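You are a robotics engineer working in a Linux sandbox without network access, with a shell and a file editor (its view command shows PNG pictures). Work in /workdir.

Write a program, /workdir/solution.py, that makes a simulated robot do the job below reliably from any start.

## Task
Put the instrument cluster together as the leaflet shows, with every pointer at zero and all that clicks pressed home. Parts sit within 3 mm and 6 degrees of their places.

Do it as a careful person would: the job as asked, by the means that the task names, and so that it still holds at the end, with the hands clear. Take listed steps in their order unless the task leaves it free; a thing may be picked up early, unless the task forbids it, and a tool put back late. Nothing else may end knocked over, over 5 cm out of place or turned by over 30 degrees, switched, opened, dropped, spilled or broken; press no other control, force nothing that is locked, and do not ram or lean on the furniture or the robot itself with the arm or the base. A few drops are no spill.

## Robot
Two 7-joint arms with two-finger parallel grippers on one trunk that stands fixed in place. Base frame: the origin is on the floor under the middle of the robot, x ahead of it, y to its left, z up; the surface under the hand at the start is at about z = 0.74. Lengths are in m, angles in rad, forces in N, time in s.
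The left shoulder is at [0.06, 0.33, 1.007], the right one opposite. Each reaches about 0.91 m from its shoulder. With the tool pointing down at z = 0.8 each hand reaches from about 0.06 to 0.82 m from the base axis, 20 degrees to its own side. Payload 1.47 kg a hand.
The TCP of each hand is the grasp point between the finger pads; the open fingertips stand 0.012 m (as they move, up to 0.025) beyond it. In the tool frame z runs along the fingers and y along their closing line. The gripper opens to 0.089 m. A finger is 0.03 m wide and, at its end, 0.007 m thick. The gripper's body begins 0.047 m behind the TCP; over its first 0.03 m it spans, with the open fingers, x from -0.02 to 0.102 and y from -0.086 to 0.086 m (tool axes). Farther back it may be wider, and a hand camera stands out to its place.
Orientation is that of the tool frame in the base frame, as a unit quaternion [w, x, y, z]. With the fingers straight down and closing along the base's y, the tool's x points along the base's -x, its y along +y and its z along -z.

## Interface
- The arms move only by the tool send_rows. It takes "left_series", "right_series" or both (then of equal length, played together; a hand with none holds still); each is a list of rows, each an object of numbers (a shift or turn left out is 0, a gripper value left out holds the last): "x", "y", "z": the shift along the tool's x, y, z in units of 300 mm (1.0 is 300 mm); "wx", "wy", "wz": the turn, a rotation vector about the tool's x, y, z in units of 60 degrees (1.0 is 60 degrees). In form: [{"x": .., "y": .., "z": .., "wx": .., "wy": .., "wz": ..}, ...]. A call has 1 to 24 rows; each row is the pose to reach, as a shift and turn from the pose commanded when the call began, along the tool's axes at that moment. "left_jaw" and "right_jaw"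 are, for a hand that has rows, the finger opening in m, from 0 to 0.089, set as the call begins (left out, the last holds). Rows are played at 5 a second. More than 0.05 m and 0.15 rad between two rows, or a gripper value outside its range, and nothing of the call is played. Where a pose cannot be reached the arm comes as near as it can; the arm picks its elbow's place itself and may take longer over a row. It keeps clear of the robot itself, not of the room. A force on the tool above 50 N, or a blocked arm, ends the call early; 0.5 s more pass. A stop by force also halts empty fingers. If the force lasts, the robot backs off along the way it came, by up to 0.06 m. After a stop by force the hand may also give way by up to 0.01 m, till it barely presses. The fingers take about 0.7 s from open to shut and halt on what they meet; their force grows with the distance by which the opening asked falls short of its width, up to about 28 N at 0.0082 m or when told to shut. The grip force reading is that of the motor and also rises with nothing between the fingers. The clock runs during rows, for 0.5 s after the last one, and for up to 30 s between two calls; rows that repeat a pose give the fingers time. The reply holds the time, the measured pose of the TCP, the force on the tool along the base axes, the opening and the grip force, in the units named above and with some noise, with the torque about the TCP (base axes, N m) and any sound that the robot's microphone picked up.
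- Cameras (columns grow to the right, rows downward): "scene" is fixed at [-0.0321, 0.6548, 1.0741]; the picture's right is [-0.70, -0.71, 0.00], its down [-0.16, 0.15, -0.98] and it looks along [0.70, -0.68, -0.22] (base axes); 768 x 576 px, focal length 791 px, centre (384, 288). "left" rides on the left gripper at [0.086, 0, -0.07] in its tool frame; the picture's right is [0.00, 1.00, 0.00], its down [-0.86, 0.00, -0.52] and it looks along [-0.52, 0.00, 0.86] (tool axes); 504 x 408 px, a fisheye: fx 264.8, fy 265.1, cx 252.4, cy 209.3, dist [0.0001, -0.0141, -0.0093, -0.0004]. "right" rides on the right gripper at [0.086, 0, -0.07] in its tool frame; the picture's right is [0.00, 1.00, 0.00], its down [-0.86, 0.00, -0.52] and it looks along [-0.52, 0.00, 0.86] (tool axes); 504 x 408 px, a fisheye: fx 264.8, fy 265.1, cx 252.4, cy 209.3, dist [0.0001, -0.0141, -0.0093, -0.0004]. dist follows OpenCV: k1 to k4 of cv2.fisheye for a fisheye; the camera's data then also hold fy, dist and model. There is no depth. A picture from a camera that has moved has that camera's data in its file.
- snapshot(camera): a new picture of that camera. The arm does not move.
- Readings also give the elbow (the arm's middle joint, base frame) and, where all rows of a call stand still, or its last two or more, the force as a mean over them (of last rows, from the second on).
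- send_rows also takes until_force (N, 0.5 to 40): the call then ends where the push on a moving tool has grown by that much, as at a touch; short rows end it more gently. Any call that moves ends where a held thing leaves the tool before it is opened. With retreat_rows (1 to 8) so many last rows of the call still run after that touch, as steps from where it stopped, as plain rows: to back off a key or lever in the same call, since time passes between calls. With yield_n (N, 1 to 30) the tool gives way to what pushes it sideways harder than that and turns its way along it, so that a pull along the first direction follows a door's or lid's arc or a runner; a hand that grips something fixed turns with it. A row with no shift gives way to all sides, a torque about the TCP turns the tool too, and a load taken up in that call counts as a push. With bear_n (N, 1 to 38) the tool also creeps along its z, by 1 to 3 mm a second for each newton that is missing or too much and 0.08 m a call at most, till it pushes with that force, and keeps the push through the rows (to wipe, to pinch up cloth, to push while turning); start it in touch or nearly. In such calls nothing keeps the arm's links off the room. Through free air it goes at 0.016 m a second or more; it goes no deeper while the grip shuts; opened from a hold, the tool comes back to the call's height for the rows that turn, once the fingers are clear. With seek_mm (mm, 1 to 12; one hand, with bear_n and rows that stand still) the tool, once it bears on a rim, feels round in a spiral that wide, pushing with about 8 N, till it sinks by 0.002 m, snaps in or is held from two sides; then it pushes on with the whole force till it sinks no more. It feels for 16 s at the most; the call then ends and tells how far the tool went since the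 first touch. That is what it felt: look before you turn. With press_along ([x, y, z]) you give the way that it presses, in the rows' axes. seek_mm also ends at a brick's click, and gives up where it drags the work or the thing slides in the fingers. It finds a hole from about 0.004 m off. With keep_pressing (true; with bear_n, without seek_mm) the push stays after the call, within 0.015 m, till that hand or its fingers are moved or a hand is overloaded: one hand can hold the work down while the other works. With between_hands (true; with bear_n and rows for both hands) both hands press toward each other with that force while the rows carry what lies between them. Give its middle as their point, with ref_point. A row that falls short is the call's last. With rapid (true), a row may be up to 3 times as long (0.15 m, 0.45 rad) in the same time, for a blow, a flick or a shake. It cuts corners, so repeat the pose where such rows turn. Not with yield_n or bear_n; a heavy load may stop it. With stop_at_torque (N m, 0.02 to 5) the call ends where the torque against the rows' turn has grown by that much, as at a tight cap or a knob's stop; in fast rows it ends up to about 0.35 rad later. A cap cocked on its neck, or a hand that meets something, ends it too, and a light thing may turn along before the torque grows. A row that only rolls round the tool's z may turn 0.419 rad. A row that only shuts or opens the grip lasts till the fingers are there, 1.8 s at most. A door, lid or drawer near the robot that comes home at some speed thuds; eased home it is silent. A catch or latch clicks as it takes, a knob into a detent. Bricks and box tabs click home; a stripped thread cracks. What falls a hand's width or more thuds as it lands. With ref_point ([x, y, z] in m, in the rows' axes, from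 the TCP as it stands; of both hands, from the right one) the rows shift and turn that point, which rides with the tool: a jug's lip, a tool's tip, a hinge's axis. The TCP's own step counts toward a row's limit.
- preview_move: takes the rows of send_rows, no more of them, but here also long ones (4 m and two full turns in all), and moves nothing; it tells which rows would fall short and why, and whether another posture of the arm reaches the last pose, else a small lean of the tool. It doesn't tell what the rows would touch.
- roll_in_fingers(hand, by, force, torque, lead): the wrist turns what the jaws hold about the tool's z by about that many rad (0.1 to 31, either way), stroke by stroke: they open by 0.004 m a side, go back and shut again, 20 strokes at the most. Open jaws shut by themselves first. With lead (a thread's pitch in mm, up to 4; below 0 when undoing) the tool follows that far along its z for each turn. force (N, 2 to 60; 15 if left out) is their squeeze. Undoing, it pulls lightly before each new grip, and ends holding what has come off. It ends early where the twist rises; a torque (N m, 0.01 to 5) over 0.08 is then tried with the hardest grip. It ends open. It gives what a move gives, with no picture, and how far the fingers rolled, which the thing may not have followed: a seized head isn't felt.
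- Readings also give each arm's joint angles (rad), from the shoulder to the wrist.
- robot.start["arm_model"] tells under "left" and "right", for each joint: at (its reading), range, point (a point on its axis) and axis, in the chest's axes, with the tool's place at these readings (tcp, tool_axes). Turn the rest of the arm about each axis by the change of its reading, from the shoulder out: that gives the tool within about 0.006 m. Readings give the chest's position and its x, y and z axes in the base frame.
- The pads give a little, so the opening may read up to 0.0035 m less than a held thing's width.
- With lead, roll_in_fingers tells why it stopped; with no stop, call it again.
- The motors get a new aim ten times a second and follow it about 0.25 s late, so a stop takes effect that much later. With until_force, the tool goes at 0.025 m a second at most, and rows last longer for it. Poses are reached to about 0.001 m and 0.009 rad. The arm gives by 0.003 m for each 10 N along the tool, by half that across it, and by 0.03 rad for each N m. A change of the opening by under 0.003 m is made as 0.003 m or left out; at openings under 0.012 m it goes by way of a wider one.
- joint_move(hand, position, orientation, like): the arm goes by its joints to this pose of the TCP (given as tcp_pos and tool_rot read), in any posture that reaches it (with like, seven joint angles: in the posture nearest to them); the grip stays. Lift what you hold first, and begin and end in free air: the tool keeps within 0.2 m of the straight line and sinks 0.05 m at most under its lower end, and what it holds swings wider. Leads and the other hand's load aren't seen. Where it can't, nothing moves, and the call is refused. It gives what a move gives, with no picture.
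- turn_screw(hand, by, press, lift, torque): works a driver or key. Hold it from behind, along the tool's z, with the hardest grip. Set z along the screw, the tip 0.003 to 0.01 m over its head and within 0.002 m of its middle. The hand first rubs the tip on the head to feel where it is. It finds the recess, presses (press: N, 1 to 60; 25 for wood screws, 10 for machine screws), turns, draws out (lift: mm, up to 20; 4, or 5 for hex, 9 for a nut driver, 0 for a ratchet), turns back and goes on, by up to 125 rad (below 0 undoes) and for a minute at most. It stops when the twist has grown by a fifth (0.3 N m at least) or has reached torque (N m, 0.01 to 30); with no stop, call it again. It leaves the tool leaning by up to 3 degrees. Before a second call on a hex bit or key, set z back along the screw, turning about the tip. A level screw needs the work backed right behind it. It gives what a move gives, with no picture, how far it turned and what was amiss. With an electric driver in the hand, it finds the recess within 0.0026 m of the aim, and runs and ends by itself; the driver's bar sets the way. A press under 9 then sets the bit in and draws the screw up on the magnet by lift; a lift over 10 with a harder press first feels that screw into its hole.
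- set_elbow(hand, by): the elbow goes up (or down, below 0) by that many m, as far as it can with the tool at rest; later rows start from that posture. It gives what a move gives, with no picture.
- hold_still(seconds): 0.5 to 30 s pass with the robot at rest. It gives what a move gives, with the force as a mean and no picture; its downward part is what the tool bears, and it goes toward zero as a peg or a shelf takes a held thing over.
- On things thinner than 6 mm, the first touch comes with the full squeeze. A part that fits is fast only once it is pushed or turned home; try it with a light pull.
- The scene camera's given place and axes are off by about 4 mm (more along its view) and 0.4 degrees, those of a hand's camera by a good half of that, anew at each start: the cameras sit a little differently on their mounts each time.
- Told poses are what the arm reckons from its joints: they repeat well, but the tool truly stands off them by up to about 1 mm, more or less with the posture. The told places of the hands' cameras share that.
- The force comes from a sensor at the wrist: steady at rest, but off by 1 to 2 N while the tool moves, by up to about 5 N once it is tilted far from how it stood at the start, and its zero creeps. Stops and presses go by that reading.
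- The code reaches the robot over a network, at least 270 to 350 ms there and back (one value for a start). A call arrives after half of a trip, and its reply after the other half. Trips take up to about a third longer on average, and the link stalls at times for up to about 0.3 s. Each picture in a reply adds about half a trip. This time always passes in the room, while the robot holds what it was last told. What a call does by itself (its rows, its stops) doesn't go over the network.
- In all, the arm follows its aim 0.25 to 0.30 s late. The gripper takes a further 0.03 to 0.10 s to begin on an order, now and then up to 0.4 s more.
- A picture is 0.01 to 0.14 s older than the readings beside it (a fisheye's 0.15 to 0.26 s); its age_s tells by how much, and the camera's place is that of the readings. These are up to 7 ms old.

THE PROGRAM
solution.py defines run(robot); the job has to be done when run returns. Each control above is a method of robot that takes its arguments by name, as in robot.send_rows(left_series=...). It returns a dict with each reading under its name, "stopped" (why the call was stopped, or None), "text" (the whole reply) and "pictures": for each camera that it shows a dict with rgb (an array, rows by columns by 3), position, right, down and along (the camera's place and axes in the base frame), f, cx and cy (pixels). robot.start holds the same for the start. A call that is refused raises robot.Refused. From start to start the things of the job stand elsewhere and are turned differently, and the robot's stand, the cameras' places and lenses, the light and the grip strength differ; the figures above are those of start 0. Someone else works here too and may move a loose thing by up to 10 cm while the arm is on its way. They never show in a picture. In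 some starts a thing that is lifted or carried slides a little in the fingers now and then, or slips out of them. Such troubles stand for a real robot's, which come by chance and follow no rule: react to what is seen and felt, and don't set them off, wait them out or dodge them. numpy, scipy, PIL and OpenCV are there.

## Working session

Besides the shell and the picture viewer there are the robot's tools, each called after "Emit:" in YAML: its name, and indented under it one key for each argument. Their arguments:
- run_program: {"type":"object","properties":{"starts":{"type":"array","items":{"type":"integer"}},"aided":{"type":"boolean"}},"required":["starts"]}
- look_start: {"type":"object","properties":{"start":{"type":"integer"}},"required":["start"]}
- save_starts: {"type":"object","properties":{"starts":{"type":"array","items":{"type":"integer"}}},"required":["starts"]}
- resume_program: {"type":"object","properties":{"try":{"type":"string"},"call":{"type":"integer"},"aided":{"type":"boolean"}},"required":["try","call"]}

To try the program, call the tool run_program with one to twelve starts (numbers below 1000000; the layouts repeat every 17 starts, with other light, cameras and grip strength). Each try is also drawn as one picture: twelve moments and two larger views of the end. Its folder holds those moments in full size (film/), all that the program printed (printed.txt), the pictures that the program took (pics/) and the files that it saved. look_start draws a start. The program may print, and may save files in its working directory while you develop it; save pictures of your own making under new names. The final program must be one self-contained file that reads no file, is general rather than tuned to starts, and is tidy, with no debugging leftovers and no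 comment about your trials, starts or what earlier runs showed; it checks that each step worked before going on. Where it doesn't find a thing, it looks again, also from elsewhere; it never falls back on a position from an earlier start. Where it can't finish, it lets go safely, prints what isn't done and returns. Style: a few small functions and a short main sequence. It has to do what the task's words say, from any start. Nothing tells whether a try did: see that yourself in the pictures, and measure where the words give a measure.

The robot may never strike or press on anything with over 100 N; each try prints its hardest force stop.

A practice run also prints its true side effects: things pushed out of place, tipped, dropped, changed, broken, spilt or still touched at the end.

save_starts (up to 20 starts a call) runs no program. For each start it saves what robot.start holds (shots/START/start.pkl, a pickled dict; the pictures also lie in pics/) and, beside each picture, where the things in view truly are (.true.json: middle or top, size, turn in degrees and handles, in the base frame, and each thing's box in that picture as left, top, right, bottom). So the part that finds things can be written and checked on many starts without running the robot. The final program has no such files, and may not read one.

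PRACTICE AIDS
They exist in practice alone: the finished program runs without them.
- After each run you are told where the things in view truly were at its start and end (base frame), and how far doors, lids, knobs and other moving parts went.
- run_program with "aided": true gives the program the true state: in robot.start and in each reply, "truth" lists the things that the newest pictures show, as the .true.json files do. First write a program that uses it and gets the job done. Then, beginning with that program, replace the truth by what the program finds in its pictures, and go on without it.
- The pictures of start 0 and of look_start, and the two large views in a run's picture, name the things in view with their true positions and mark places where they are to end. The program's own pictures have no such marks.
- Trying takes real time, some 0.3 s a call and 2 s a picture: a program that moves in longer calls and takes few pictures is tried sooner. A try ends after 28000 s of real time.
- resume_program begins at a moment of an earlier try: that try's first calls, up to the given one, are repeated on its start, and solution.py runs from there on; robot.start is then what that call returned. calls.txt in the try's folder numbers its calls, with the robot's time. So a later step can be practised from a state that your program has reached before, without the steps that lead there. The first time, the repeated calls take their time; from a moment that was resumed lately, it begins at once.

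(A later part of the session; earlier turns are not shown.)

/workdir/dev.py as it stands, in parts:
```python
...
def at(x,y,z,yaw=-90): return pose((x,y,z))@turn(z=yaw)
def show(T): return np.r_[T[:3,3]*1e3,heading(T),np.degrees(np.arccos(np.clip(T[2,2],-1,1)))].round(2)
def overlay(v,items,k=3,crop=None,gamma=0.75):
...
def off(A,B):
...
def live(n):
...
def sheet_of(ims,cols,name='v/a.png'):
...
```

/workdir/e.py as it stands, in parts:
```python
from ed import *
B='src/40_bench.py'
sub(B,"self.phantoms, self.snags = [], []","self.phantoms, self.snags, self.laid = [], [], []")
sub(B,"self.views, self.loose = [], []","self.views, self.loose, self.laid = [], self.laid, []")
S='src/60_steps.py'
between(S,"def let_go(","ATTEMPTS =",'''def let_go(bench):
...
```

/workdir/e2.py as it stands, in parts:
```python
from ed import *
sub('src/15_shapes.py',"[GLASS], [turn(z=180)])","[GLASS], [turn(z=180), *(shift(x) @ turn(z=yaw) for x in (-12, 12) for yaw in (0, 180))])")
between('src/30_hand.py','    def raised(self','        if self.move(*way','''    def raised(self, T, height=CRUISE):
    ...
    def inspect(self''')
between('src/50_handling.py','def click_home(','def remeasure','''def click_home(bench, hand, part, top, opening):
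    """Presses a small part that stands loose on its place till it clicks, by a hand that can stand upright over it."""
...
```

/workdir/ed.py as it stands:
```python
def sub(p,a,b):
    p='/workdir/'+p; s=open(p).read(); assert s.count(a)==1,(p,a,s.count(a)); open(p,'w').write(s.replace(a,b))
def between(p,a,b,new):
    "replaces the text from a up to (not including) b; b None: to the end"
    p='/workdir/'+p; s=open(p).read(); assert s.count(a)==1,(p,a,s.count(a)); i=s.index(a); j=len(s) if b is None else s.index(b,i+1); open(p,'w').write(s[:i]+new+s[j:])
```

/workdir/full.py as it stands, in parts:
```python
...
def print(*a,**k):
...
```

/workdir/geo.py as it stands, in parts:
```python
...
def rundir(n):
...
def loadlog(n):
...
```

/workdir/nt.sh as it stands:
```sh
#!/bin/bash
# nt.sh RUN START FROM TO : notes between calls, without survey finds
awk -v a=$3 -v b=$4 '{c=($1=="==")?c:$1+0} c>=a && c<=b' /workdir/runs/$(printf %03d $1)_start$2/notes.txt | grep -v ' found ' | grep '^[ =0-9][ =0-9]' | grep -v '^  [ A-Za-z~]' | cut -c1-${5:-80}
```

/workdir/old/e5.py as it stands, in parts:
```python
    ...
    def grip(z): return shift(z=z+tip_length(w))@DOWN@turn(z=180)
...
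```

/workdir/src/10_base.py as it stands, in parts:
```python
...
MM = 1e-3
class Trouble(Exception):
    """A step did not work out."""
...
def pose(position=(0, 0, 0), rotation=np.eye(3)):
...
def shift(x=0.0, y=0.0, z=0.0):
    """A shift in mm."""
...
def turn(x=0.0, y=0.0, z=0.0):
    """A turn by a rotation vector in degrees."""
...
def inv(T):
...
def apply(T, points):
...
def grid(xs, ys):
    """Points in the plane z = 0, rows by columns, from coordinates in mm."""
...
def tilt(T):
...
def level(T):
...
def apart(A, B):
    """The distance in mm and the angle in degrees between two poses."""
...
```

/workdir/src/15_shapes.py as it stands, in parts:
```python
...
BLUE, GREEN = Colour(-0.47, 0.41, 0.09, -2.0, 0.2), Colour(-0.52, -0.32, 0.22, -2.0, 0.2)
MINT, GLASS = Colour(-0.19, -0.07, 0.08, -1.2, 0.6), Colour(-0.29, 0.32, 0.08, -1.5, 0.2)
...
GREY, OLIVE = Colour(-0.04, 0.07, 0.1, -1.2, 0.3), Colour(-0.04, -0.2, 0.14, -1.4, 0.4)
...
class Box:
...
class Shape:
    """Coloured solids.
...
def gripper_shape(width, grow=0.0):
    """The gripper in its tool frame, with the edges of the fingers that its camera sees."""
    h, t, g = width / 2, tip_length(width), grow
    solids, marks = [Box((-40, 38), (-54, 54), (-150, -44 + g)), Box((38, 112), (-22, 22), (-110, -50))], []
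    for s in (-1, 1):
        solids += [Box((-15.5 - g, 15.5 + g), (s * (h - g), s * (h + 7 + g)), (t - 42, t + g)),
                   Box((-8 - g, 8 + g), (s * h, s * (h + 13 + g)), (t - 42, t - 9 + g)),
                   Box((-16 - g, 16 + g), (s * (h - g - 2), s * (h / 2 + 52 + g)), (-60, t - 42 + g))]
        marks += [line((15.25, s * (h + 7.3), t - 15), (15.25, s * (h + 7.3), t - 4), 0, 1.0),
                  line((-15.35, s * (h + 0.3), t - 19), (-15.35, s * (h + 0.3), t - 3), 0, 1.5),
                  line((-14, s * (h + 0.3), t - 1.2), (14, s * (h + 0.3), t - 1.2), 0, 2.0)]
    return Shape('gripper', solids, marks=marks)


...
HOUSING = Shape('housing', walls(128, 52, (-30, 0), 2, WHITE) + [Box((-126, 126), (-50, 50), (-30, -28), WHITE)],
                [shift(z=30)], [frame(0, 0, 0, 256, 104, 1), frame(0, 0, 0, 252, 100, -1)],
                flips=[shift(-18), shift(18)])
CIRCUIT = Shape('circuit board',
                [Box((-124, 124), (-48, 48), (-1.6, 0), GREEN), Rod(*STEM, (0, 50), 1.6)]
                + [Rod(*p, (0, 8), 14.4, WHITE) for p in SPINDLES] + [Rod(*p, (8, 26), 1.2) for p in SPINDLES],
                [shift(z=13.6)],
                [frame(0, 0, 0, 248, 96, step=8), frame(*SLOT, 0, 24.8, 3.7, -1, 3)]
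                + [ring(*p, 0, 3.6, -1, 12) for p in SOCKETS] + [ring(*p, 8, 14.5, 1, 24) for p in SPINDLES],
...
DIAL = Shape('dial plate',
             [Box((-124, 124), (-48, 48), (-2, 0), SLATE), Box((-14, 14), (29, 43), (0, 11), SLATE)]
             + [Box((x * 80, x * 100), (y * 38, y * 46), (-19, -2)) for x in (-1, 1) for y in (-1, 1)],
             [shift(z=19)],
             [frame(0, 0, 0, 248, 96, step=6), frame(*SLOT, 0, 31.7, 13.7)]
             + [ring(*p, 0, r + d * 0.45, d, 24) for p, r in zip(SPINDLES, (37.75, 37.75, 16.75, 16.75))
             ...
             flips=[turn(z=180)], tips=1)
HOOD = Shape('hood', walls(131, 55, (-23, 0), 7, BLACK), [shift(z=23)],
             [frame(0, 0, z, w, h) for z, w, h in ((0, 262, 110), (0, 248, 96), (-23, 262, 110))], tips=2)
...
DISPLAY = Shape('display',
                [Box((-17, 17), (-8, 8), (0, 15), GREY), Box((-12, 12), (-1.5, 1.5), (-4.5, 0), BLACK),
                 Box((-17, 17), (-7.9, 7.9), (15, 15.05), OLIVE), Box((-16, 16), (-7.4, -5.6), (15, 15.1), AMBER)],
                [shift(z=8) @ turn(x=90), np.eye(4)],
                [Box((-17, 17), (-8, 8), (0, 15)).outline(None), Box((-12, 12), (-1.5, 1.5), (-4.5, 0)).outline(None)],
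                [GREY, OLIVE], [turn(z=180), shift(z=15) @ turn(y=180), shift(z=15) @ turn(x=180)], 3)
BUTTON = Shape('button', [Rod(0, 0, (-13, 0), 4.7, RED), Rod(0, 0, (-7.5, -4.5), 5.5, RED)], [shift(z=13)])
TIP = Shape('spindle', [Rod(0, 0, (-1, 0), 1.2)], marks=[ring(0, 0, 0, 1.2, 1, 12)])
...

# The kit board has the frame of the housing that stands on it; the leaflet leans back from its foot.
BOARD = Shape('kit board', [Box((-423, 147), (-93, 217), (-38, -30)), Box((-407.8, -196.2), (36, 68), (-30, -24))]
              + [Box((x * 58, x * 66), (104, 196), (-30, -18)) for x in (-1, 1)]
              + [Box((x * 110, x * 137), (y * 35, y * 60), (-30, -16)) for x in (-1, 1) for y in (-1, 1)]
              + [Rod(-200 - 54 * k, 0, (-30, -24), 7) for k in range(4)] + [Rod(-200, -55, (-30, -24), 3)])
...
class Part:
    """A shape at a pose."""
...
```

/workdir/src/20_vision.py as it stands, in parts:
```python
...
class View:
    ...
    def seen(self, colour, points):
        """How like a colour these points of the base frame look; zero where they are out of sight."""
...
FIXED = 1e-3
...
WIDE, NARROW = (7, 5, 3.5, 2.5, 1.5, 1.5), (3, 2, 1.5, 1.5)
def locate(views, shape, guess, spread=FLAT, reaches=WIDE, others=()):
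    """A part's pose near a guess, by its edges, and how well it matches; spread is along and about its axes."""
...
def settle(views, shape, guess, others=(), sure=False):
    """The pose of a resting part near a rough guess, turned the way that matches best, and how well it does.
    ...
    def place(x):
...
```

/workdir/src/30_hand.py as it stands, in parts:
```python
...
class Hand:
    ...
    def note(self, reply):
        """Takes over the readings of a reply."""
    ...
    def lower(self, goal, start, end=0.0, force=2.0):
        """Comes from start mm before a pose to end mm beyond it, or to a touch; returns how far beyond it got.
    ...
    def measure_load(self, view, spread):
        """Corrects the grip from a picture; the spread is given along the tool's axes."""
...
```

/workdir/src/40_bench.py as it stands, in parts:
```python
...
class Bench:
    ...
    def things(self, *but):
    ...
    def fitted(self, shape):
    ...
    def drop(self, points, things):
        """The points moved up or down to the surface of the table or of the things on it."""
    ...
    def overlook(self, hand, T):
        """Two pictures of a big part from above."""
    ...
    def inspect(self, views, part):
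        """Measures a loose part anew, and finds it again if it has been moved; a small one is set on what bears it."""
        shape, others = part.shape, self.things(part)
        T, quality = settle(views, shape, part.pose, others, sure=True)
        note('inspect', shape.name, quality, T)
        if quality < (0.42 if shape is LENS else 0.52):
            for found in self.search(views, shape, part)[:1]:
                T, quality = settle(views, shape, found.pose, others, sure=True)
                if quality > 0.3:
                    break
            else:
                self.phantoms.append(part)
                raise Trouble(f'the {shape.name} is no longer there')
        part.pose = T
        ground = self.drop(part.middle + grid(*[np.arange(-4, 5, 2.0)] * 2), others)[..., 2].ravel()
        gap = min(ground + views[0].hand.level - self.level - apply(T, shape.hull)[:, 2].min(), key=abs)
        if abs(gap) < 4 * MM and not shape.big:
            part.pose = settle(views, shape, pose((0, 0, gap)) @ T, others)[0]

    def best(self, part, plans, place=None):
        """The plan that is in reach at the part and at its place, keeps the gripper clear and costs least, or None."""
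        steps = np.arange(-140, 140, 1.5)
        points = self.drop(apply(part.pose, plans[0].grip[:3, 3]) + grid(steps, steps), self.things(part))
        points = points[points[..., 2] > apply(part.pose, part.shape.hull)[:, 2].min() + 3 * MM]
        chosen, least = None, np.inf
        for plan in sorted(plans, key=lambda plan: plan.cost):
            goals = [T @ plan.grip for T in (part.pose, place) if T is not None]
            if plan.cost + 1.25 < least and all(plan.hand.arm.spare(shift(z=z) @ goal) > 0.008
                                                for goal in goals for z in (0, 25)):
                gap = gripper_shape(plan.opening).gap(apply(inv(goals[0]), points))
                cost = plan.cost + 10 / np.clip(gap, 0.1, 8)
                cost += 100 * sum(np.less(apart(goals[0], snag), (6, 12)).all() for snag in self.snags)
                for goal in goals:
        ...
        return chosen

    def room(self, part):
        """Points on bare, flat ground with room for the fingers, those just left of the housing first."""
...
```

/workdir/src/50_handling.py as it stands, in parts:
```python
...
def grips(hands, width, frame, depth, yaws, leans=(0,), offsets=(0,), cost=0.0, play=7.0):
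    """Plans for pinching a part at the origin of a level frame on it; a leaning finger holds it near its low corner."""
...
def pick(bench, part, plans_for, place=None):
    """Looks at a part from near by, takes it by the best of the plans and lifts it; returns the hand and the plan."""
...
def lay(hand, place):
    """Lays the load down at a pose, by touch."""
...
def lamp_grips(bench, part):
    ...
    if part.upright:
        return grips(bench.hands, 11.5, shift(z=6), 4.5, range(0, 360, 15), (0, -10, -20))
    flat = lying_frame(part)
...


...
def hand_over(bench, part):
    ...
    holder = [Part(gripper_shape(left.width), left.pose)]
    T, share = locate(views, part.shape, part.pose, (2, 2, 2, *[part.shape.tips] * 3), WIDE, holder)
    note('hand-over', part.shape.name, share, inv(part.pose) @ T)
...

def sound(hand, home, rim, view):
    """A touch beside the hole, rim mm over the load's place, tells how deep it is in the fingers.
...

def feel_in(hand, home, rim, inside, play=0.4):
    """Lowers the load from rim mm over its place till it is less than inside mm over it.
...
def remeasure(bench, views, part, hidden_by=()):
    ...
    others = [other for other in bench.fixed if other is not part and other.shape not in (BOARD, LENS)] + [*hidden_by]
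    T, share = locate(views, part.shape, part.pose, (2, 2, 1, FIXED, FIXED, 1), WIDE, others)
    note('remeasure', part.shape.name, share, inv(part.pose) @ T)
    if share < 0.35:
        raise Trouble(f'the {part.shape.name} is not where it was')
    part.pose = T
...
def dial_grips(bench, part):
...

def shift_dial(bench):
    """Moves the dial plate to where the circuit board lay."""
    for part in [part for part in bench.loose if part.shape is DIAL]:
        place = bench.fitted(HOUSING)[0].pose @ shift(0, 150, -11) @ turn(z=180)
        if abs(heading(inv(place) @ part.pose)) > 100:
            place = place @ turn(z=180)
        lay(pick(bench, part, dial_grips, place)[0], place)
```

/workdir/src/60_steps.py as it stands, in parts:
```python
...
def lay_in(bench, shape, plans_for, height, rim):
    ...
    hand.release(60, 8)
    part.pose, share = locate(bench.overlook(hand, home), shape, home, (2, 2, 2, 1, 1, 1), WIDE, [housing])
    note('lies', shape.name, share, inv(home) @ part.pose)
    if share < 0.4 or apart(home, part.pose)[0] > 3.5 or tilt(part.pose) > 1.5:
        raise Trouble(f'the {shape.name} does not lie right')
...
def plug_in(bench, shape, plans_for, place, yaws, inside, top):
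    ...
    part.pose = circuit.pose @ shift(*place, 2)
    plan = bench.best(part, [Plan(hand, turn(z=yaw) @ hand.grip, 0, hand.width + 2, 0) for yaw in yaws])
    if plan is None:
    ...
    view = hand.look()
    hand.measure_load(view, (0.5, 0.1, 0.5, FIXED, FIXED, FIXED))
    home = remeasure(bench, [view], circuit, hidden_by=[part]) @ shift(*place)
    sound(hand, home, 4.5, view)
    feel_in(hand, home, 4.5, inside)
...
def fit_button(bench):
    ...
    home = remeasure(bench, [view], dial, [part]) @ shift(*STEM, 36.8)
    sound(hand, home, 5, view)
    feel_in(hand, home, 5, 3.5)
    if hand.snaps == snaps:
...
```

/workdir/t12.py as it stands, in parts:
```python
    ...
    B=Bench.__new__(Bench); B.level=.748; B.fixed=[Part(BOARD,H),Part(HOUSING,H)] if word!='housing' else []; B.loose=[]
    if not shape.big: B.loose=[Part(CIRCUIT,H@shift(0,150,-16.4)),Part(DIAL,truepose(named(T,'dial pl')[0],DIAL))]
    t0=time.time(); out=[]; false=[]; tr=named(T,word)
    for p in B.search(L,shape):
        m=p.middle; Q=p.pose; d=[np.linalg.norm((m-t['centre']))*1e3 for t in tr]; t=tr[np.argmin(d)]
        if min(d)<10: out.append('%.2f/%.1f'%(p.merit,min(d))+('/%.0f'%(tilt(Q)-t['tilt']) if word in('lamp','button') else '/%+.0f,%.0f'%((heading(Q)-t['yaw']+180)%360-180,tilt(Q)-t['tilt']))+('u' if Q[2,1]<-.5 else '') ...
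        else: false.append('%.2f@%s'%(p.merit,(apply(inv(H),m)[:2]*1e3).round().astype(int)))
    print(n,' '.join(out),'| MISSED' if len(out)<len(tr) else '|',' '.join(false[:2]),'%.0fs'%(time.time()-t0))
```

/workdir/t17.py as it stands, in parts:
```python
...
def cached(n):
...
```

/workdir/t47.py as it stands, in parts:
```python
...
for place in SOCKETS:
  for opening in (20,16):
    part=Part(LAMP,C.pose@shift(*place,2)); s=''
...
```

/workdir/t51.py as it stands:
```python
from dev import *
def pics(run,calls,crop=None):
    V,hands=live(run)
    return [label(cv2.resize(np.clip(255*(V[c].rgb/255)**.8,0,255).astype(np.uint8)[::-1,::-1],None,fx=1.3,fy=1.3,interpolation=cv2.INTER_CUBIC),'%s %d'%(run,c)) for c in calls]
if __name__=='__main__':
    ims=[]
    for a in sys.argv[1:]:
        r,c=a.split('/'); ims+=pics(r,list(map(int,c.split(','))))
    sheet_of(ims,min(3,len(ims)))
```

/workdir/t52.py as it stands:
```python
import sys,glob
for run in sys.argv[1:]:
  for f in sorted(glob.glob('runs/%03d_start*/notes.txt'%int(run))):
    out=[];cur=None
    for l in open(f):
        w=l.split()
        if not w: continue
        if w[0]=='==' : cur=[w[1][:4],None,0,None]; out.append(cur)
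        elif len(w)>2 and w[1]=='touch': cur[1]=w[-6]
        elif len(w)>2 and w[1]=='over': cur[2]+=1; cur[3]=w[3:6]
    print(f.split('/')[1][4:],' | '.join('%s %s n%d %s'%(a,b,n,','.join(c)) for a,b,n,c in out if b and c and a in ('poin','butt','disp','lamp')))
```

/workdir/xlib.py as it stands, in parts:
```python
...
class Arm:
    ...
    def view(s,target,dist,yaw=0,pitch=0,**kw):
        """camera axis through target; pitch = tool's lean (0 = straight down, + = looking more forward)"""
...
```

```bash
cd /workdir && cat > t53.py <<'E'
from dev import *
def notes(run): return [l.split() for l in open(rundir(run)+'/notes.txt')]
ims=[]
for run in ('28:12','28:10'):
    V,hands=live(run); N=notes(run)
    w=[w for w in N if w[1:3]==['found','housing']][-1]; x,y,z,yaw=map(float,w[4:8]); H=at(x/1e3,y/1e3,z/1e3,yaw if yaw<0 else yaw-180); D=H@shift(z=-1.3)
    calls=[int(w[0]) for w in N if w[1:3]==['remeasure','dial']]
    for c in calls[:4]:
        D,share=locate([V[c]],DIAL,D,(2,2,1,FIXED,FIXED,1),WIDE,[Part(HOUSING,H)]); print(run,c,round(share,2),off(H,D))
    v=V[c]; ims.append(overlay(v,[(DIAL,D),(TIP,D@shift(105,-2,6.8))],k=4)[150*4:400*4,120*4:370*4])
sheet_of(ims,2)
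E
python3 t53.py
```

```text
28:12 437 0.78 [ 0.74 -0.37 -2.16 -0.   -0.   -0.03]
28:12 473 0.68 [ 0.96 -0.32 -2.17 -0.   -0.   -0.3 ]
28:12 509 0.87 [ 0.56 -1.04 -2.16 -0.   -0.   -0.09]
28:12 545 0.63 [ 0.38 -0.75 -1.9   0.   -0.   -0.49]
28:10 428 0.86 [ 1.08 -1.08 -2.42 -0.   -0.   -0.03]
28:10 464 0.85 [ 0.12 -1.34 -2.5  -0.   -0.   -0.04]
28:10 500 0.89 [ 0.32 -1.05 -2.27 -0.   -0.   -0.01]
28:10 536 0.63 [ 0.81 -0.84 -2.27 -0.   -0.   -0.57]
```

View /workdir/v/a.png

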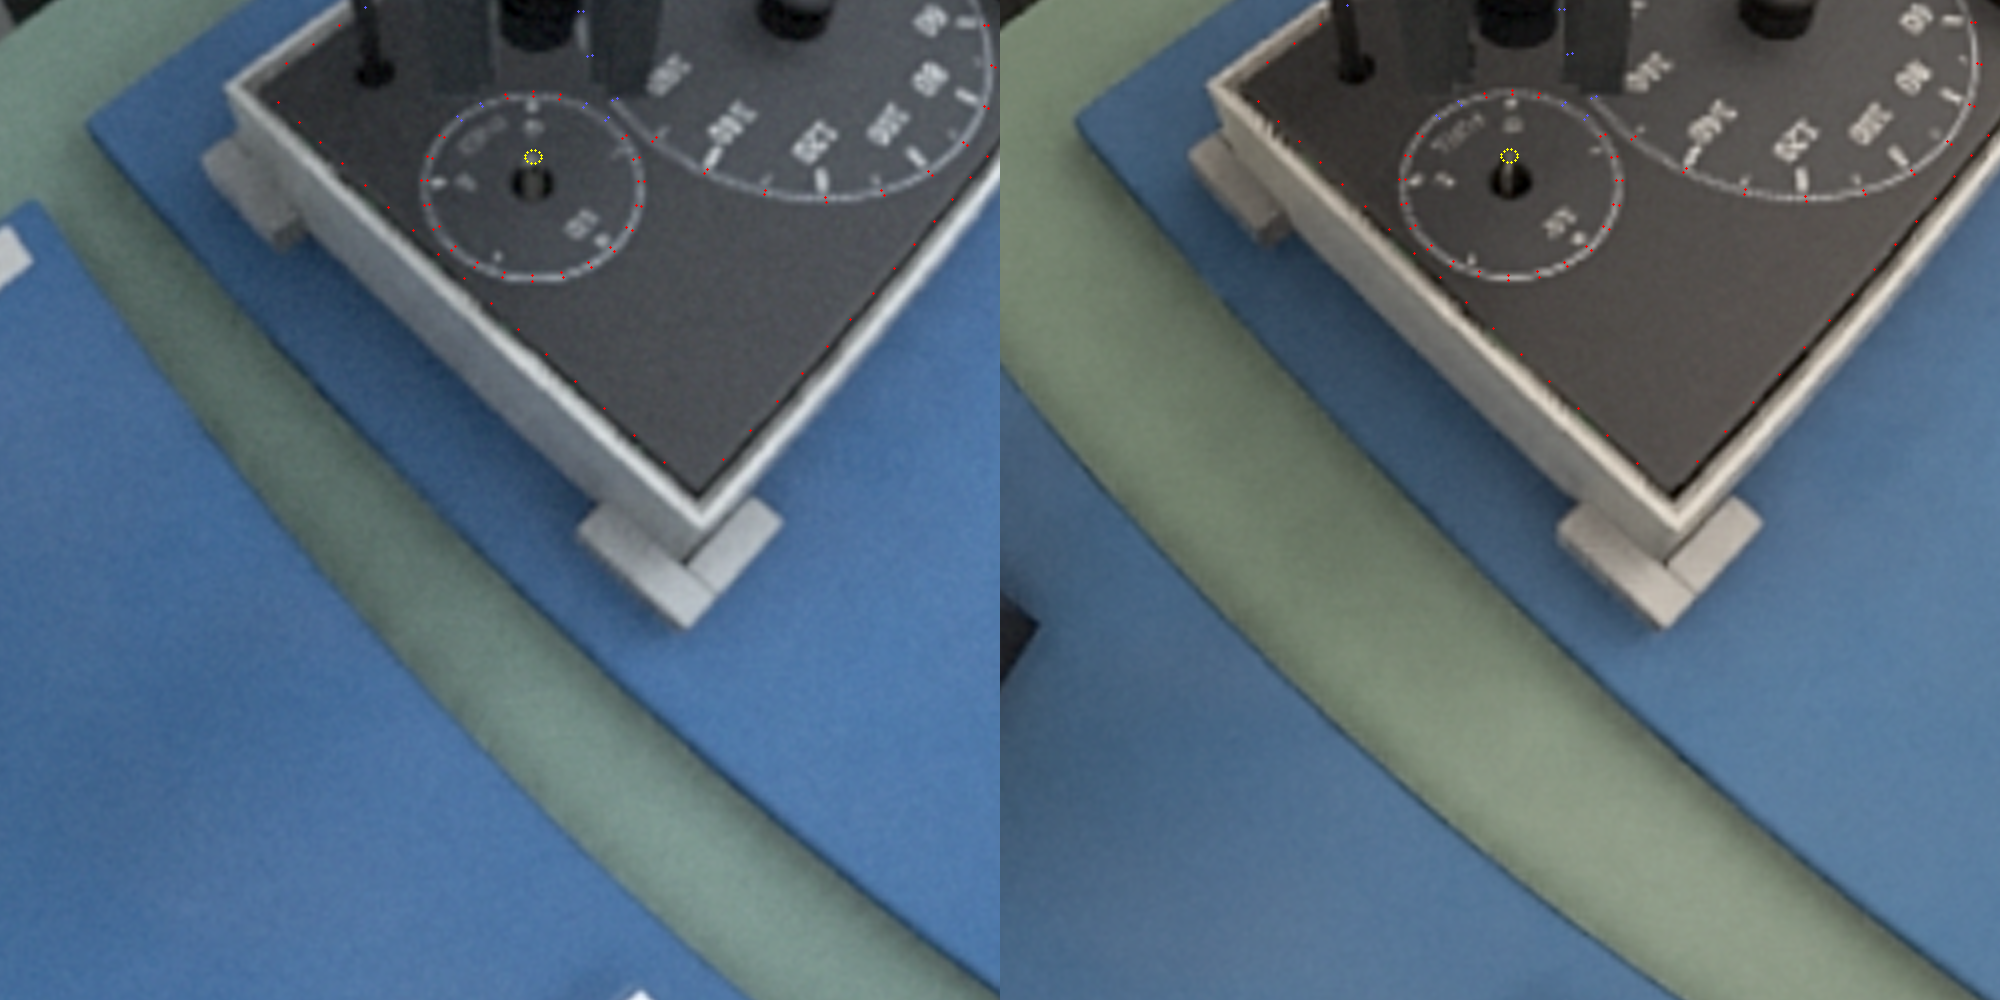

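```bash
cd /workdir && grep -n "touch long" runs/028_start15/notes.txt runs/028_start18/notes.txt; ./nt.sh 28 15 528 580; python3 calls.py 28:15 552 572 | cut -c1-130
```

```text
runs/028_start15/notes.txt:173:517 touch long pointer -1.09 504.9 116.1 813.9 -44.3 180
runs/028_start15/notes.txt:187:553 touch long pointer 4.30 507.3 18.9 808.4 -45 179.9
runs/028_start18/notes.txt:159:487 touch long pointer -0.77 506.9 64.2 812.2 -41.8 179.8
runs/028_start18/notes.txt:174:531 touch long pointer 3.36 506.2 -31 807.9 -43.1 180
533 needle long pointer 0.43 -0.5 -0.8 -0.2 0 0 0.9
== pointer (call 533, cpu 194)
533 plan left 1.25 503.1 270.8 782.6 -44.3 180
539 inspect long pointer 0.82 502.3 271.5 762.6 135.1 0
539 plan left 2.83 501.9 271.2 778.3 -47.7 180
541 still long pointer 0.80 2.1 -0.6 0.1 0 0 3
550 in hand long pointer 0.67 -1.6 0.1 -0.1 0 0 -0.2
550 remeasure dial plate 0.82 0.3 0.2 0.5 0 0 -0.1
550 spindle  0.00 -0.1 0 4.5 0 0 0
553 touch long pointer 4.30 507.3 18.9 808.4 -45 179.9
556 over  2.80 0.1 -0.7 2.8 0 -0.1 0
559 needle long pointer 0.48 0.4 -0.4 -0.2 0 0 1.1
559 plan left 1.25 508.5 24 813.6 -45 180
563 top  0.62 508.5 24 813.6 -45 180
569 needle long pointer 0.47 0.5 0.3 -0.1 0 0 1
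== pointer (call 569, cpu 195)
569 plan left 1.25 501.7 432.7 782.5 -44.1 180
575 inspect short pointer 0.74 501.8 433.3 763.5 132.6 0
575 plan left 1.25 501.7 433.2 783.6 -47.9 180
577 still short pointer 0.66 -0.4 -0.5 0 0 0 3.1
552 send_ l n3 [507.8, 19.1, 815.9] w14.4 F[0.1, 0.2, 0.3] uf=4 t1006   
553 send_ l n5 [507.3, 18.9, 808.4] w14.4 F[0.2, 0.4, 0.5] uf=1.5 t1008   
554 send_ l n3 [506.3, 25.2, 812.6] w14.4 F[0.0, 0.3, 0.3] uf=4 t1009   
555 send_ l n2 [507.1, 25.6, 810.4] w14.4 F[0.0, -0.1, 0.1] uf=4 t1010   
556 send_ l n7 [507.1, 25.8, 805.7] w14.4 F[-0.2, 0.3, 0.2] uf=2.0 t1012 stopped in row 5 (left hand): the force on the too  
557 send_ l n2 [507.2, 25.5, 805.8] w19.8 F[-0.2, 0.3, 0.3] jaw=0.0194 t1014   
558 send_ l n3 [506.6, 25.5, 828.6] w19.8 F[-0.1, 0.2, 0.1]  t1015   
559 snaps camera=left t0   
560 send_ l n4 [508.1, 23.8, 829.4] w0.0 F[-0.3, 0.2, 0.0] jaw=0.0 t1018   
561 send_ l n2 [508.9, 24.3, 825.2] w0.0 F[-0.3, 0.3, 0.4] uf=4 t1019   
562 send_ l n2 [508.1, 23.7, 822.6] w0.0 F[-0.2, 0.4, 0.3] uf=4 t1020   
563 send_ l n9 [509.3, 24.5, 814.2] w0.0 F[0.1, 0.2, 1.3] uf=2.0 t1022 stopped in row 7 (left hand): the force on the too  
564 send_ l n16 [508.5, 24.8, 813.4] w0.0 F[-0.8, 1.3, 2.6] uf=22 t1026 stopped in row 13 (left hand): the force on the to snap 
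565 send_ l n2 [508.6, 24.6, 813.4] w0.0 F[-0.2, 0.4, 0.6]  t1027   
566 send_ l n2 [509.1, 24.0, 813.8] w8.0 F[0.4, -1.0, 2.2] jaw=0.008 t1029   
567 send_ l n4 [509.0, 24.7, 853.0] w8.0 F[0.3, 0.2, 0.3]  t1030   
568 send_ l n2 [509.0, 24.7, 852.8] w30.0 F[0.0, 0.4, 0.2] jaw=0.03 t1032   
569 snaps camera=left t0   
570 send_ l n1 [508.7, 24.1, 875.3] w60.0 F[-0.1, 0.5, 0.5] jaw=0.06 t1034   
571 joint l n0 [479.8, 509.4, 874.9] w60.0 F[-0.4, -0.2, 0.1]  t1037   
572 send_ l n2 [479.2, 511.4, 854.6] w60.0 F[-0.2, 0.4, 0.2]  t1039   
```

```bash
cd /workdir && cat > t54.py <<'E'
from dev import *
def notes(run): return [l.split() for l in open(rundir(run)+'/notes.txt')]
FACE=Shape('dial plate', DIAL.solids, marks=DIAL.marks[1:])
for s in (12,10,4,15,16,18,23):
    run='28:%d'%s
    V,hands=live(run); N=notes(run)
    w=[w for w in N if w[1:3]==['found','housing']][-1]; x,y,z,yaw=map(float,w[4:8]); H=at(x/1e3,y/1e3,z/1e3,yaw if yaw<0 else yaw-180); D=H@shift(z=-1.3)
    c=[int(w[0]) for w in N if w[1:3]==['lies','dial']][0]; W=[V[k] for k in V if c-3<=k<=c]
    for sh in (DIAL,FACE):
        T,share=locate(W,sh,D,(2,2,2,1,1,1),WIDE,[Part(HOUSING,H)]); print(run,'lies',W[0].side,round(share,2),off(H,T))
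    D=level(T)
    for c in [int(w[0]) for w in N if w[1:3]==['remeasure','dial']]:
        T,share=locate([V[c]],FACE,D,(2,2,1,FIXED,FIXED,1),WIDE,[Part(HOUSING,H)]); print('    ',c,V[c].side,round(share,2),off(D,T)); D=T
E
OMP_NUM_THREADS=1 python3 t54.py
```

```text
28:12 lies left 0.77 [ 0.53 -1.11 -1.83 -0.38 -0.    0.05]
28:12 lies left 0.76 [ 0.64 -1.14 -2.26  0.49 -0.07  0.11]
     437 left 0.85 [ 0.08  0.8   0.03  0.   -0.   -0.14]
     473 left 0.79 [ 0.24 -0.23  0.19 -0.   -0.   -0.06]
     509 left 0.85 [-0.36 -0.48 -0.13  0.    0.    0.05]
     545 left 0.63 [-0.09 -0.51  0.22 -0.   -0.   -0.01]
     674 left 0.63 [-0.06  0.96  0.19 -0.   -0.    0.44]
     819 left 0.54 [ 0.81 -0.46 -0.24  0.   -0.    0.41]
28:10 lies left 0.82 [ 0.91 -1.66 -2.82 -0.   -0.11  0.09]
28:10 lies left 0.87 [ 0.92 -1.71 -2.99 -0.65 -0.2   0.06]
     428 left 0.9 [ 0.12  0.55  0.28  0.   -0.   -0.06]
     464 left 0.86 [-0.97 -0.45 -0.05 -0.    0.   -0.01]
     500 left 0.93 [ 0.24  0.54  0.29 -0.   -0.    0.09]
     536 left 0.82 [ 0.31 -0.66 -0.37 -0.   -0.   -0.31]
     675 left 0.61 [-0.2   0.81 -0.02  0.   -0.    0.01]
28:4 lies left 0.65 [ 0.46 -1.92 -0.7   0.01 -0.15 -0.28]
28:4 lies left 0.63 [ 0.63 -2.05 -1.17  0.62 -0.03 -0.24]
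     614 left 0.74 [ 0.09  0.34  0.06  0.    0.   -0.11]
     650 left 0.67 [-0.12  0.51  0.53 -0.   -0.   -0.16]
     686 left 0.79 [-0.08  0.31 -0.34  0.    0.    0.12]
     722 left 0.63 [ 0.19  0.04  0.52 -0.   -0.   -0.01]
     859 left 0.51 [-1.07  0.03  0.16 -0.    0.   -0.21]
28:15 lies left 0.75 [-1.19 -2.24 -1.65 -0.08 -0.22  0.47]
28:15 lies left 0.77 [-1.11 -2.33 -1.79  0.08 -0.27  0.5 ]
     514 left 0.86 [-0.12  0.56  0.25 -0.   -0.   -0.07]
     550 left 0.82 [ 0.03  0.12  0.41 -0.    0.   -0.17]
     586 left 0.9 [-0.71  0.44 -0.27 -0.   -0.    0.27]
     622 left 0.68 [ 0.27 -0.21  0.35  0.    0.   -0.35]
     760 left 0.67 [ 0.33 -0.21 -0.02 -0.   -0.    0.24]
28:16 lies left 0.84 [-1.54 -0.63 -1.76 -0.57  0.05  0.03]
28:16 lies left 0.79 [-1.58 -0.7  -2.23  0.36  0.   -0.03]
     487 left 0.85 [-0.08  0.24 -0.38 -0.   -0.   -0.05]
     523 left 0.82 [ 0.56  0.33  0.42 -0.    0.   -0.05]
     559 left 0.91 [ 0.61 -0.21 -0.18  0.    0.    0.16]
     595 left 0.71 [-0.15  0.69  0.79 -0.    0.   -0.08]
     763 left 0.82 [-0.32 -0.24 -0.51 -0.    0.    0.19]
28:18 lies left 0.59 [ 0.03 -0.51 -1.66  0.35 -0.26  0.25]
28:18 lies left 0.53 [ 0.26 -0.45 -2.3   0.74 -0.48  0.2 ]
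     484 left 0.63 [-0.07  0.49  0.17  0.    0.   -0.18]
     528 left 0.55 [-0.25 -0.68  0.55 -0.    0.   -0.24]
     564 left 0.64 [ 0.4   0.59 -0.62  0.   -0.    0.31]
     600 left 0.48 [ 0.57  0.38  0.89  0.   -0.   -0.06]
     746 left 0.33 [ 0.25  0.08  0.02  0.    0.   -0.44]
28:23 lies left 0.85 [-0.2  -1.16 -1.81 -1.5   0.14 -0.37]
28:23 lies left 0.89 [-0.17 -1.22 -2.27  0.11  0.16 -0.37]
     654 left 0.88 [ 0.55 -0.96 -0.23  0.   -0.   -0.13]
     690 left 0.85 [ 0.35  0.96  0.17 -0.   -0.   -0.03]
     726 left 0.94 [ 0.42 -0.72 -0.33  0.   -0.    0.11]
     762 left 0.82 [-0.43  1.23  0.51  0.   -0.   -0.32]
     907 left 0.61 [ 0.06  0.26 -0.41  0.   -0.    0.51]
```

```bash
cd /workdir
cat > e_.py <<'E'
from ed import *
sub('src/15_shapes.py',"""                   Box((-16 - g, 16 + g), (s * (h - g - 2), s * (h / 2 + 52 + g)), (-60, t - 42 + g))]""",
"""                   Box((-16 - g, 16 + g), (s * (h - g - 2), s * (h + 17 + g)), (-60, t - 41 + g)),
                   Box((-11 - g, 11 + g), (s * h, s * (h / 2 + 52 + g)), (-60, t - 46 + g))]""")
sub('src/15_shapes.py',"""HOOD = Shape(""","""SCALES = Shape('dial plate', DIAL.solids, marks=DIAL.marks[1:])
HOOD = Shape(""")
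sub('src/15_shapes.py',"""[GREY, OLIVE], [turn(z=180), shift(z=15) @ turn(y=180), shift(z=15) @ turn(x=180)], 3)""","""[GREY, OLIVE], [turn(z=180), shift(z=15) @ turn(y=180), shift(z=15) @ turn(x=180)])""")
sub('src/15_shapes.py',"""# The kit board has""","""# In the housing, the dial plate's outer edge is easily mistaken for the rim.
AS_FITTED = {DIAL: SCALES}

# The kit board has""")
sub('src/50_handling.py',"""(2, 2, 2, *[part.shape.tips] * 3), WIDE, holder)""","""(2, 2, 2, *[3 if part.shape is DISPLAY else FIXED] * 3), WIDE, holder)""")
sub('src/50_handling.py',"""    T, share = locate(views, part.shape, part.pose, (2, 2, 1, FIXED, FIXED, 1), WIDE, others)
""","""    T, share = locate(views, AS_FITTED.get(part.shape, part.shape), part.pose, (2, 2, 1, FIXED, FIXED, 1), WIDE, others)
""")
sub('src/50_handling.py',"""    if share < 0.35:
        raise Trouble(f'the {part.shape.name} is not where it was')""","""    if share < 0.25:
        raise Trouble(f'the {part.shape.name} is not where it was')""")
sub('src/60_steps.py',"""    part.pose, share = locate(bench.overlook(hand, home), shape, home, (2, 2, 2, 1, 1, 1), WIDE, [housing])""",
"""    views = bench.overlook(hand, home)
    part.pose, share = locate(views, AS_FITTED.get(shape, shape), home, (2, 2, 2, 1, 1, 1), WIDE, [housing])""")
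sub('src/60_steps.py',"if share < 0.4 or apart(home","if share < 0.35 or apart(home")
between('src/50_handling.py',"def sound(","def feel_in(",'''def sound(hand, home, rim, view, aside=3.5):
    """A touch aside mm beside the hole, rim mm over the load's place, tells how deep it is in the fingers.

    The picture leaves that open: it only tells the line of sight on which the load lies.
    """
    error = hand.lower(home @ shift(z=rim) @ hand.grip @ shift(y=aside), 3, 4, 1.5)
    sight = apply(inv(view.camera) @ view.tool @ inv(hand.grip), hand.load.shape.middle) @ hand.mount[:3, :3].T
    note('touch', hand.load.shape.name, error, hand.pose)
    if error < -4.8:
        raise Trouble(f'something is in the way of the {hand.load.shape.name}')
    hand.grip = hand.grip @ shift(*(sight / sight[2] * error))


''')
sub('src/60_steps.py',"0, hand.width + 2, 0) for yaw in yaws])","0, hand.width, 0) for yaw in yaws])")
sub('src/60_steps.py',"""    hand.measure_load(view, (0.5, 0.1, 0.5, FIXED, FIXED, FIXED))""","""    hand.measure_load(view, (0.5, 0.1, 0.5, FIXED, FIXED, 3 if shape is DISPLAY else FIXED))""")
sub('src/60_steps.py',"""    sound(hand, home, 4.5, view)""","""    sound(hand, home, 4.5, view, np.copysign(3, -place[1] * hand.grip[1, 1]))""")
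sub('src/60_steps.py',"""    sound(hand, home, 5, view)
    feel_in(hand, home, 5, 3.5)""","""    sound(hand, home, 7, view)
    feel_in(hand, home, 7, 5.5)""")
sub('src/50_handling.py',"""        return grips(bench.hands, 11.5, shift(z=6), 4.5, range(0, 360, 15), (0, -10, -20))""",
"""        return [plan for play in (7, 3.5) for plan in
                grips(bench.hands, 11.5, shift(z=6), 4, range(0, 360, 15), (0, -10, -20), cost=14 - 2 * play, play=play)]""")
sub('src/40_bench.py',"""        ground = self.drop(part.middle + grid(*[np.arange(-4, 5, 2.0)] * 2), others)[..., 2].ravel()
        gap = min(ground + views[0].hand.level - self.level - apply(T, shape.hull)[:, 2].min(), key=abs)
""","""        ground = self.drop(T[:3, 3] + grid(*[np.arange(-4, 5, 2.0)] * 2), others)[..., 2].ravel()
        heights = [rest[2, 3] for rest in shape.rests if (tilt(rest) < 30) == part.upright]
        gap = min(np.add.outer(ground, heights).flat, key=lambda z: abs(z + views[0].hand.level - self.level - T[2, 3]))
        gap += views[0].hand.level - self.level - T[2, 3]
""")
E
python3 e_.py; grep -n "tips" src/*.py | grep -v "tips_on\|tips =\|- tips\|fingertips"
```

```text
src/10_base.py:104:    """A tool pose pointing down; at yaw 0 its camera is on the robot's side, and lean tips it forward."""
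src/15_shapes.py:91:    and tips the degrees by which they may lie aslant.
src/15_shapes.py:94:    def __init__(self, name, solids, rests=(), marks=(), keys=None, flips=(), tips=0.01):
src/15_shapes.py:169:                flips=[turn(z=180)], tips=1)
src/15_shapes.py:177:             flips=[turn(z=180)], tips=1)
src/15_shapes.py:180:             [frame(0, 0, z, w, h) for z, w, h in ((0, 262, 110), (0, 248, 96), (-23, 262, 110))], tips=2)
src/20_vision.py:220:    spread = (6, 6, 2, shape.tips, shape.tips, 4) if shape.big else (3, 3, 2 if sure else 0.3, shape.tips, shape.tips, 10)
```

```bash
cd /workdir && cat > e_.py <<'E'
from ed import *
between('src/40_bench.py',"        ground = self.drop(T[:3, 3] + grid","    def best(",'''        if not shape.big:
            ground = self.drop(T[:3, 3] + grid(*[np.arange(-4, 5, 2.0)] * 2), others)[..., 2] - self.level
            heights = [views[0].hand.level + rest[2, 3] for rest in shape.rests if (tilt(rest) < 30) == part.upright]
            gap = min(np.add.outer(ground, heights).ravel() - T[2, 3], key=abs)
            if abs(gap) < 4 * MM:
                part.pose = settle(views, shape, pose((0, 0, gap)) @ T, others)[0]

''')
s=open('src/40_bench.py').read(); i=s.index("    def room(")
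s=s[:i]+'''    def room(self, part, size=(65, 65)):
        """The middles of bare, flat patches of this size (mm along x and y), those just left of the housing first."""
        wish = self.fitted(HOUSING)[0].middle + (-0.03, 0.17, 0)
        steps, patch = np.arange(-500, 500, 5.0), np.ones((size[1] // 5, size[0] // 5))
        points = self.drop(self.fitted(BOARD)[0].middle + grid(steps, steps), self.things(part))
        bare = np.max([view.seen(BLUE, points) + view.seen(MINT, points) for view in self.views], 0) > 0.3
        points = points[sum(cv2.erode((bare & (np.abs(points[..., 2] - height) < MM)).astype(np.uint8), patch)
                            for height in (self.level, self.level - 8 * MM)) > 0]
        return points[np.argsort(np.linalg.norm(points - wish, axis=1))][:700:7]
'''
open('src/40_bench.py','w').write(s)
s=open('src/50_handling.py').read(); i=s.index("def shift_dial(")
s=s[:i]+'''def shift_dial(bench):
    """Moves the dial plate to a free place, if there is one within reach."""
    for part in [part for part in bench.loose if part.shape is DIAL]:
        for yaw, size in ((90, (115, 265)), (0, (265, 115))):
            for spot in bench.room(part, size)[::4]:
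                for place in (pose(spot) @ turn(z=yaw + more) @ DIAL.rests[0] for more in (0, 180)):
                    if bench.best(part, dial_grips(bench, part), place):
                        return lay(pick(bench, part, dial_grips, place)[0], place)
'''
open('src/50_handling.py','w').write(s)
E
python3 e_.py; cat t17.py | head -50; cat t46.py
```

```text
"""offline survey of all layouts -> v/benchN.pkl"""
from dev import *
import dev,time,types
def offline(n):
    V,hands,T,H=ready(n); start=pickle.load(open('shots/%d/start.pkl'%n,'rb'))
    B=Bench(types.SimpleNamespace(start=start)); h=Part(HOUSING,hands['right'].housing); B.fixed=[h,Part(BOARD,h.pose)]; B.level=h.pose[2,3]-.03
    B.views=[v for v in V if v.call<=(18 if v.side=='left' else 5)]
    return B,T,H
NAMES={s.name:s for s in [*KIT,LEAFLET]}
def cached(n):
    B,T,H=offline(n)
    for name,P in pickle.load(open('v/bench%d.pkl'%n,'rb')): (B.fixed if name=='leaflet' else B.loose).append(Part(NAMES[name],P))
    return B,T,H
WORD={CIRCUIT:'circuit',DIAL:'dial pl',HOOD:'hood',LENS:'lens',LAMP:'lamp',LONG:'long',SHORT:'short',BUTTON:'button',DISPLAY:'display'}
if __name__=='__main__':
  for n in eval(sys.argv[1]):
    B,T,H=offline(n); got=[]; dev.note=lambda w,name,m,P: got.append((name,m,P)); t0=time.process_time()
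    B.take_stock(False); s='%d (%.0fs)'%(n,time.process_time()-t0)
    for shape,word in WORD.items():
        s+=' '+shape.name[:3]+':'; tr=named(T,word); ok=0
        for name,m,P in got:
            if name==shape.name:
                mid=Part(shape,P).middle; d=[np.linalg.norm(mid-t['centre'])*1e3 for t in tr]
                if min(d,default=99)<(9 if shape in(LONG,SHORT) else 3.5): s+=' %d'%(100*m); ok+=1
                else: s+=' X%d/%.0f'%(100*m,min(min(d,default=99),99))
        if ok<KIT[shape]: s+=' MISS'
    print(s,flush=True); pickle.dump([(p.shape.name,p.pose) for p in B.loose+B.fitted(LEAFLET)],open('v/bench%d.pkl'%n,'wb'))
from t17 import *
for n in eval(sys.argv[1]):
    B,T,H=cached(n); s='%d'%n
    B.loose=[p for p in B.loose if p.shape not in (CIRCUIT,DISPLAY)]
    lamp=[p for p in B.loose if p.shape is LAMP][0]
    P0=lamp.pose
    for hand in B.hands:
        got=[]; dev.lay=lambda h,T: got.append(T); set_down.__globals__['lay']=dev.lay
        hand.load=lamp; lamp.pose=hand.origin=P0; hand.grip=shift(z=4.5)@lying_frame(lamp)@pinch(11.5,4.3,90); t0=time.process_time()
        set_down(B,hand,lamp_grips); P=Part(LAMP,got[0]); 
        if got[0] is hand.origin: s+=' %s ORIGIN'%hand.side[0]; continue
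        plan=B.best(P,lamp_grips(B,P)); B.loose.remove(lamp); plan=B.best(P,lamp_grips(B,P)); B.loose.append(lamp)
        s+=' %s %s z%.0f cost %s (%.0fs)'%(hand.side[0],((P.middle-H[:3,3])[:2]*1e3).round(),P.middle[2]*1e3,plan and round(plan.cost),time.process_time()-t0)
    print(s,flush=True)
```

```bash
cd /workdir && export OMP_NUM_THREADS=1; cat > t55.py <<'E'
from t17 import *
for n in eval(sys.argv[1]):
    B,T,H=cached(n); B.loose=[p for p in B.loose if p.shape not in (CIRCUIT,DISPLAY)]; got=[]; G=shift_dial.__globals__
    G['pick']=lambda *a:(None,None); G['lay']=lambda h,T: got.append(T); t0=time.process_time(); shift_dial(B)
    print(n,show(H),show([p for p in B.loose if p.shape is DIAL][0].pose),'->',got and show(got[0]),'%.0fs'%(time.process_time()-t0),flush=True)
E
(python3 t55.py "range(0,9)" > o1.txt 2>&1 &) ; python3 t55.py "range(9,17)"; sleep 5; cat o1.txt; sed -i 's/for opening in (20,16)/for opening in (11.7,)/' t47.py; python3 t47.py
```

```text
9 [503. -80. 778. -90.   0.] [652.82 204.62 766.81 -89.71   0.36] -> [595.92 402.74 759.11   0.     0.  ] 1s
10 [553.  70. 778. -90.   0.] [ 764.63  419.97  760.49 -172.59    2.34] -> [549.99 553.08 759.1    0.     0.  ] 1s
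11 [503.  20. 778. -90.   0.] [657.58 388.48 762.41 105.1    2.1 ] -> [800.41 328.11 759.    90.     0.  ] 1s
12 [453.  20. 778. -90.   0.] [602.74 305.16 766.7  -89.84   0.17] -> [745.98 253.06 759.48  90.     0.  ] 1s
13 [503. -30. 778. -90.   0.] [720.58 316.69 762.66  43.43   2.07] -> [556.4  452.55 759.46   0.     0.  ] 1s
14 [603. -30. 778. -90.   0.] [752.66 256.08 765.79 -89.98   0.47] -> [600.04 458.32 759.03   0.     0.  ] 2s
15 [503.  70. 778. -90.   0.] [727.53 428.71 761.92 176.71   2.33] -> [496.1  552.11 758.44   0.     0.  ] 1s
16 [453. -30. 778. -90.   0.] [ 638.66  341.41  761.61 -173.72    2.47] -> [465.32 453.32 758.74   0.     0.  ] 1s
0 [503. -80. 778. -90.   0.] [652.99 205.42 767.08 -89.95   0.13] -> [795.85 192.95 759.87  90.     0.  ] 1s
1 [503.  20. 778. -90.   0.] [726.   318.49 763.38   0.47   2.33] -> [501.02 501.82 757.94   0.     0.  ] 1s
2 [553. -30. 778. -90.   0.] [749.9  303.64 762.23  14.72   2.3 ] -> [560.32 453.04 758.96   0.     0.  ] 1s
3 [453.  20. 778. -90.   0.] [602.62 305.28 766.24 -90.01   0.22] -> [770.22 262.49 758.96  90.     0.  ] 1s
4 [553.  20. 778. -90.   0.] [702.15 305.6  766.11 -89.89   0.23] -> [564.85 503.52 757.99   0.     0.  ] 1s
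5 [453.  20. 778. -90.   0.] [602.49 305.01 766.66 -89.99   0.27] -> [795.15 272.8  758.56  90.     0.  ] 1s
6 [403. -80. 778. -90.   0.] [606.07 266.49 761.61  42.02   2.08] -> [400.37 403.27 759.21   0.     0.  ] 1s
7 [453. -80. 778. -90.   0.] [683.12 259.12 761.01  20.12   2.5 ] -> [601.08 402.62 758.78   0.     0.  ] 1s
8 [453. -30. 778. -90.   0.] [626.73 278.21 763.66  76.56   2.18] -> [760.05 273.   758.86  90.     0.  ] 1s
(-21, 27) 11.7  1 1 3 3 4 3 2 1 1 2 3 5 4 3 4 3 3 1 1 1 3 3 4 3 2 1 1 2 3 5 4 3 4 3 3 1
(21, 27) 11.7  0 1 2 3 4 3 4 5 4 1 0 1 2 3 4 3 3 1 0 1 2 3 4 3 4 5 4 1 0 1 2 3 4 3 3 1
(-79, -29) 11.7  3 2 1 1 2 2 2 3 4 4 4 3 2 1 2 1 1 2 3 2 1 1 2 2 2 3 4 4 4 3 2 1 2 1 1 2
(79, -29) 11.7  3 2 1 1 2 2 0 0 0 0 0 2 2 1 2 1 1 2 3 2 1 1 2 2 0 0 0 0 0 2 2 1 2 1 1 2
```

```bash
cd /workdir && cat > t56.py <<'E'
from geo import loadlog
import glob,re,collections
C=collections.Counter()
for d in sorted(glob.glob('runs/02[4-9]_start*')+glob.glob('runs/03*_start*')):
    r,s=re.findall(r'\d+',d); 
    try: L=loadlog('%d:%s'%(int(r),s))
    except Exception as e: print(d,e); continue
    for i,n,k,x in L:
        st=x.get('stopped'); h=x.get('heard')
        if st: C[re.sub(r'[\d.]+','#',st)[:110]]+=1
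        if h and set(re.findall(r'\w+',h))-{'snap'}: print(d,i,h)
for k,v in C.most_common(): print(v,k)
E
python3 t56.py; grep -h "still" runs/02[78]_start*/notes.txt | awk '{q=$(NF-6); if (q<0.45) print}' | head -20
```

```text
runs/026_start0 198 thud, thud
runs/026_start1 541 thud, thud, thud
runs/026_start2 298 thud, thud, thud
650 stopped in row # (right hand): the force on the tool changed by as much as was asked; the commanded pose now l
543 stopped in row # (left hand): the force on the tool changed by as much as was asked; the commanded pose now li
2 stopped in row # (left hand): the held thing left the tool; the commanded pose is now the measured one
2 stopped in row # (right hand): the force on the tool passed its limit at # N (the readings are from after the 
2 stopped in row # (right hand): the arm was blocked (forearm on something outside); the commanded pose is now t
1 stopped in row # (left hand): the force on the tool passed its limit at # N (the readings are from after the s
168 still lamp 0.32 0.9 0.1 1.7 0 -1.2 0
178 still lamp 0.43 0 0 0.3 0 0.8 0
247 still lamp 0.05 0 0 0 0 0 0
104 still display 0.09 0 0 0 0.1 -0.7 0
338 still lamp 0.09 0.3 0 0.7 0 0.1 0
286 still lamp 0.03 0 0 0 0 0 0
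151 still lamp 0.10 -0.5 0 -0.9 0 -0.2 0
168 still lamp 0.03 0 0 0.1 0 0 0
153 still lamp 0.05 -0.6 0 0.3 0 -0.5 0
```

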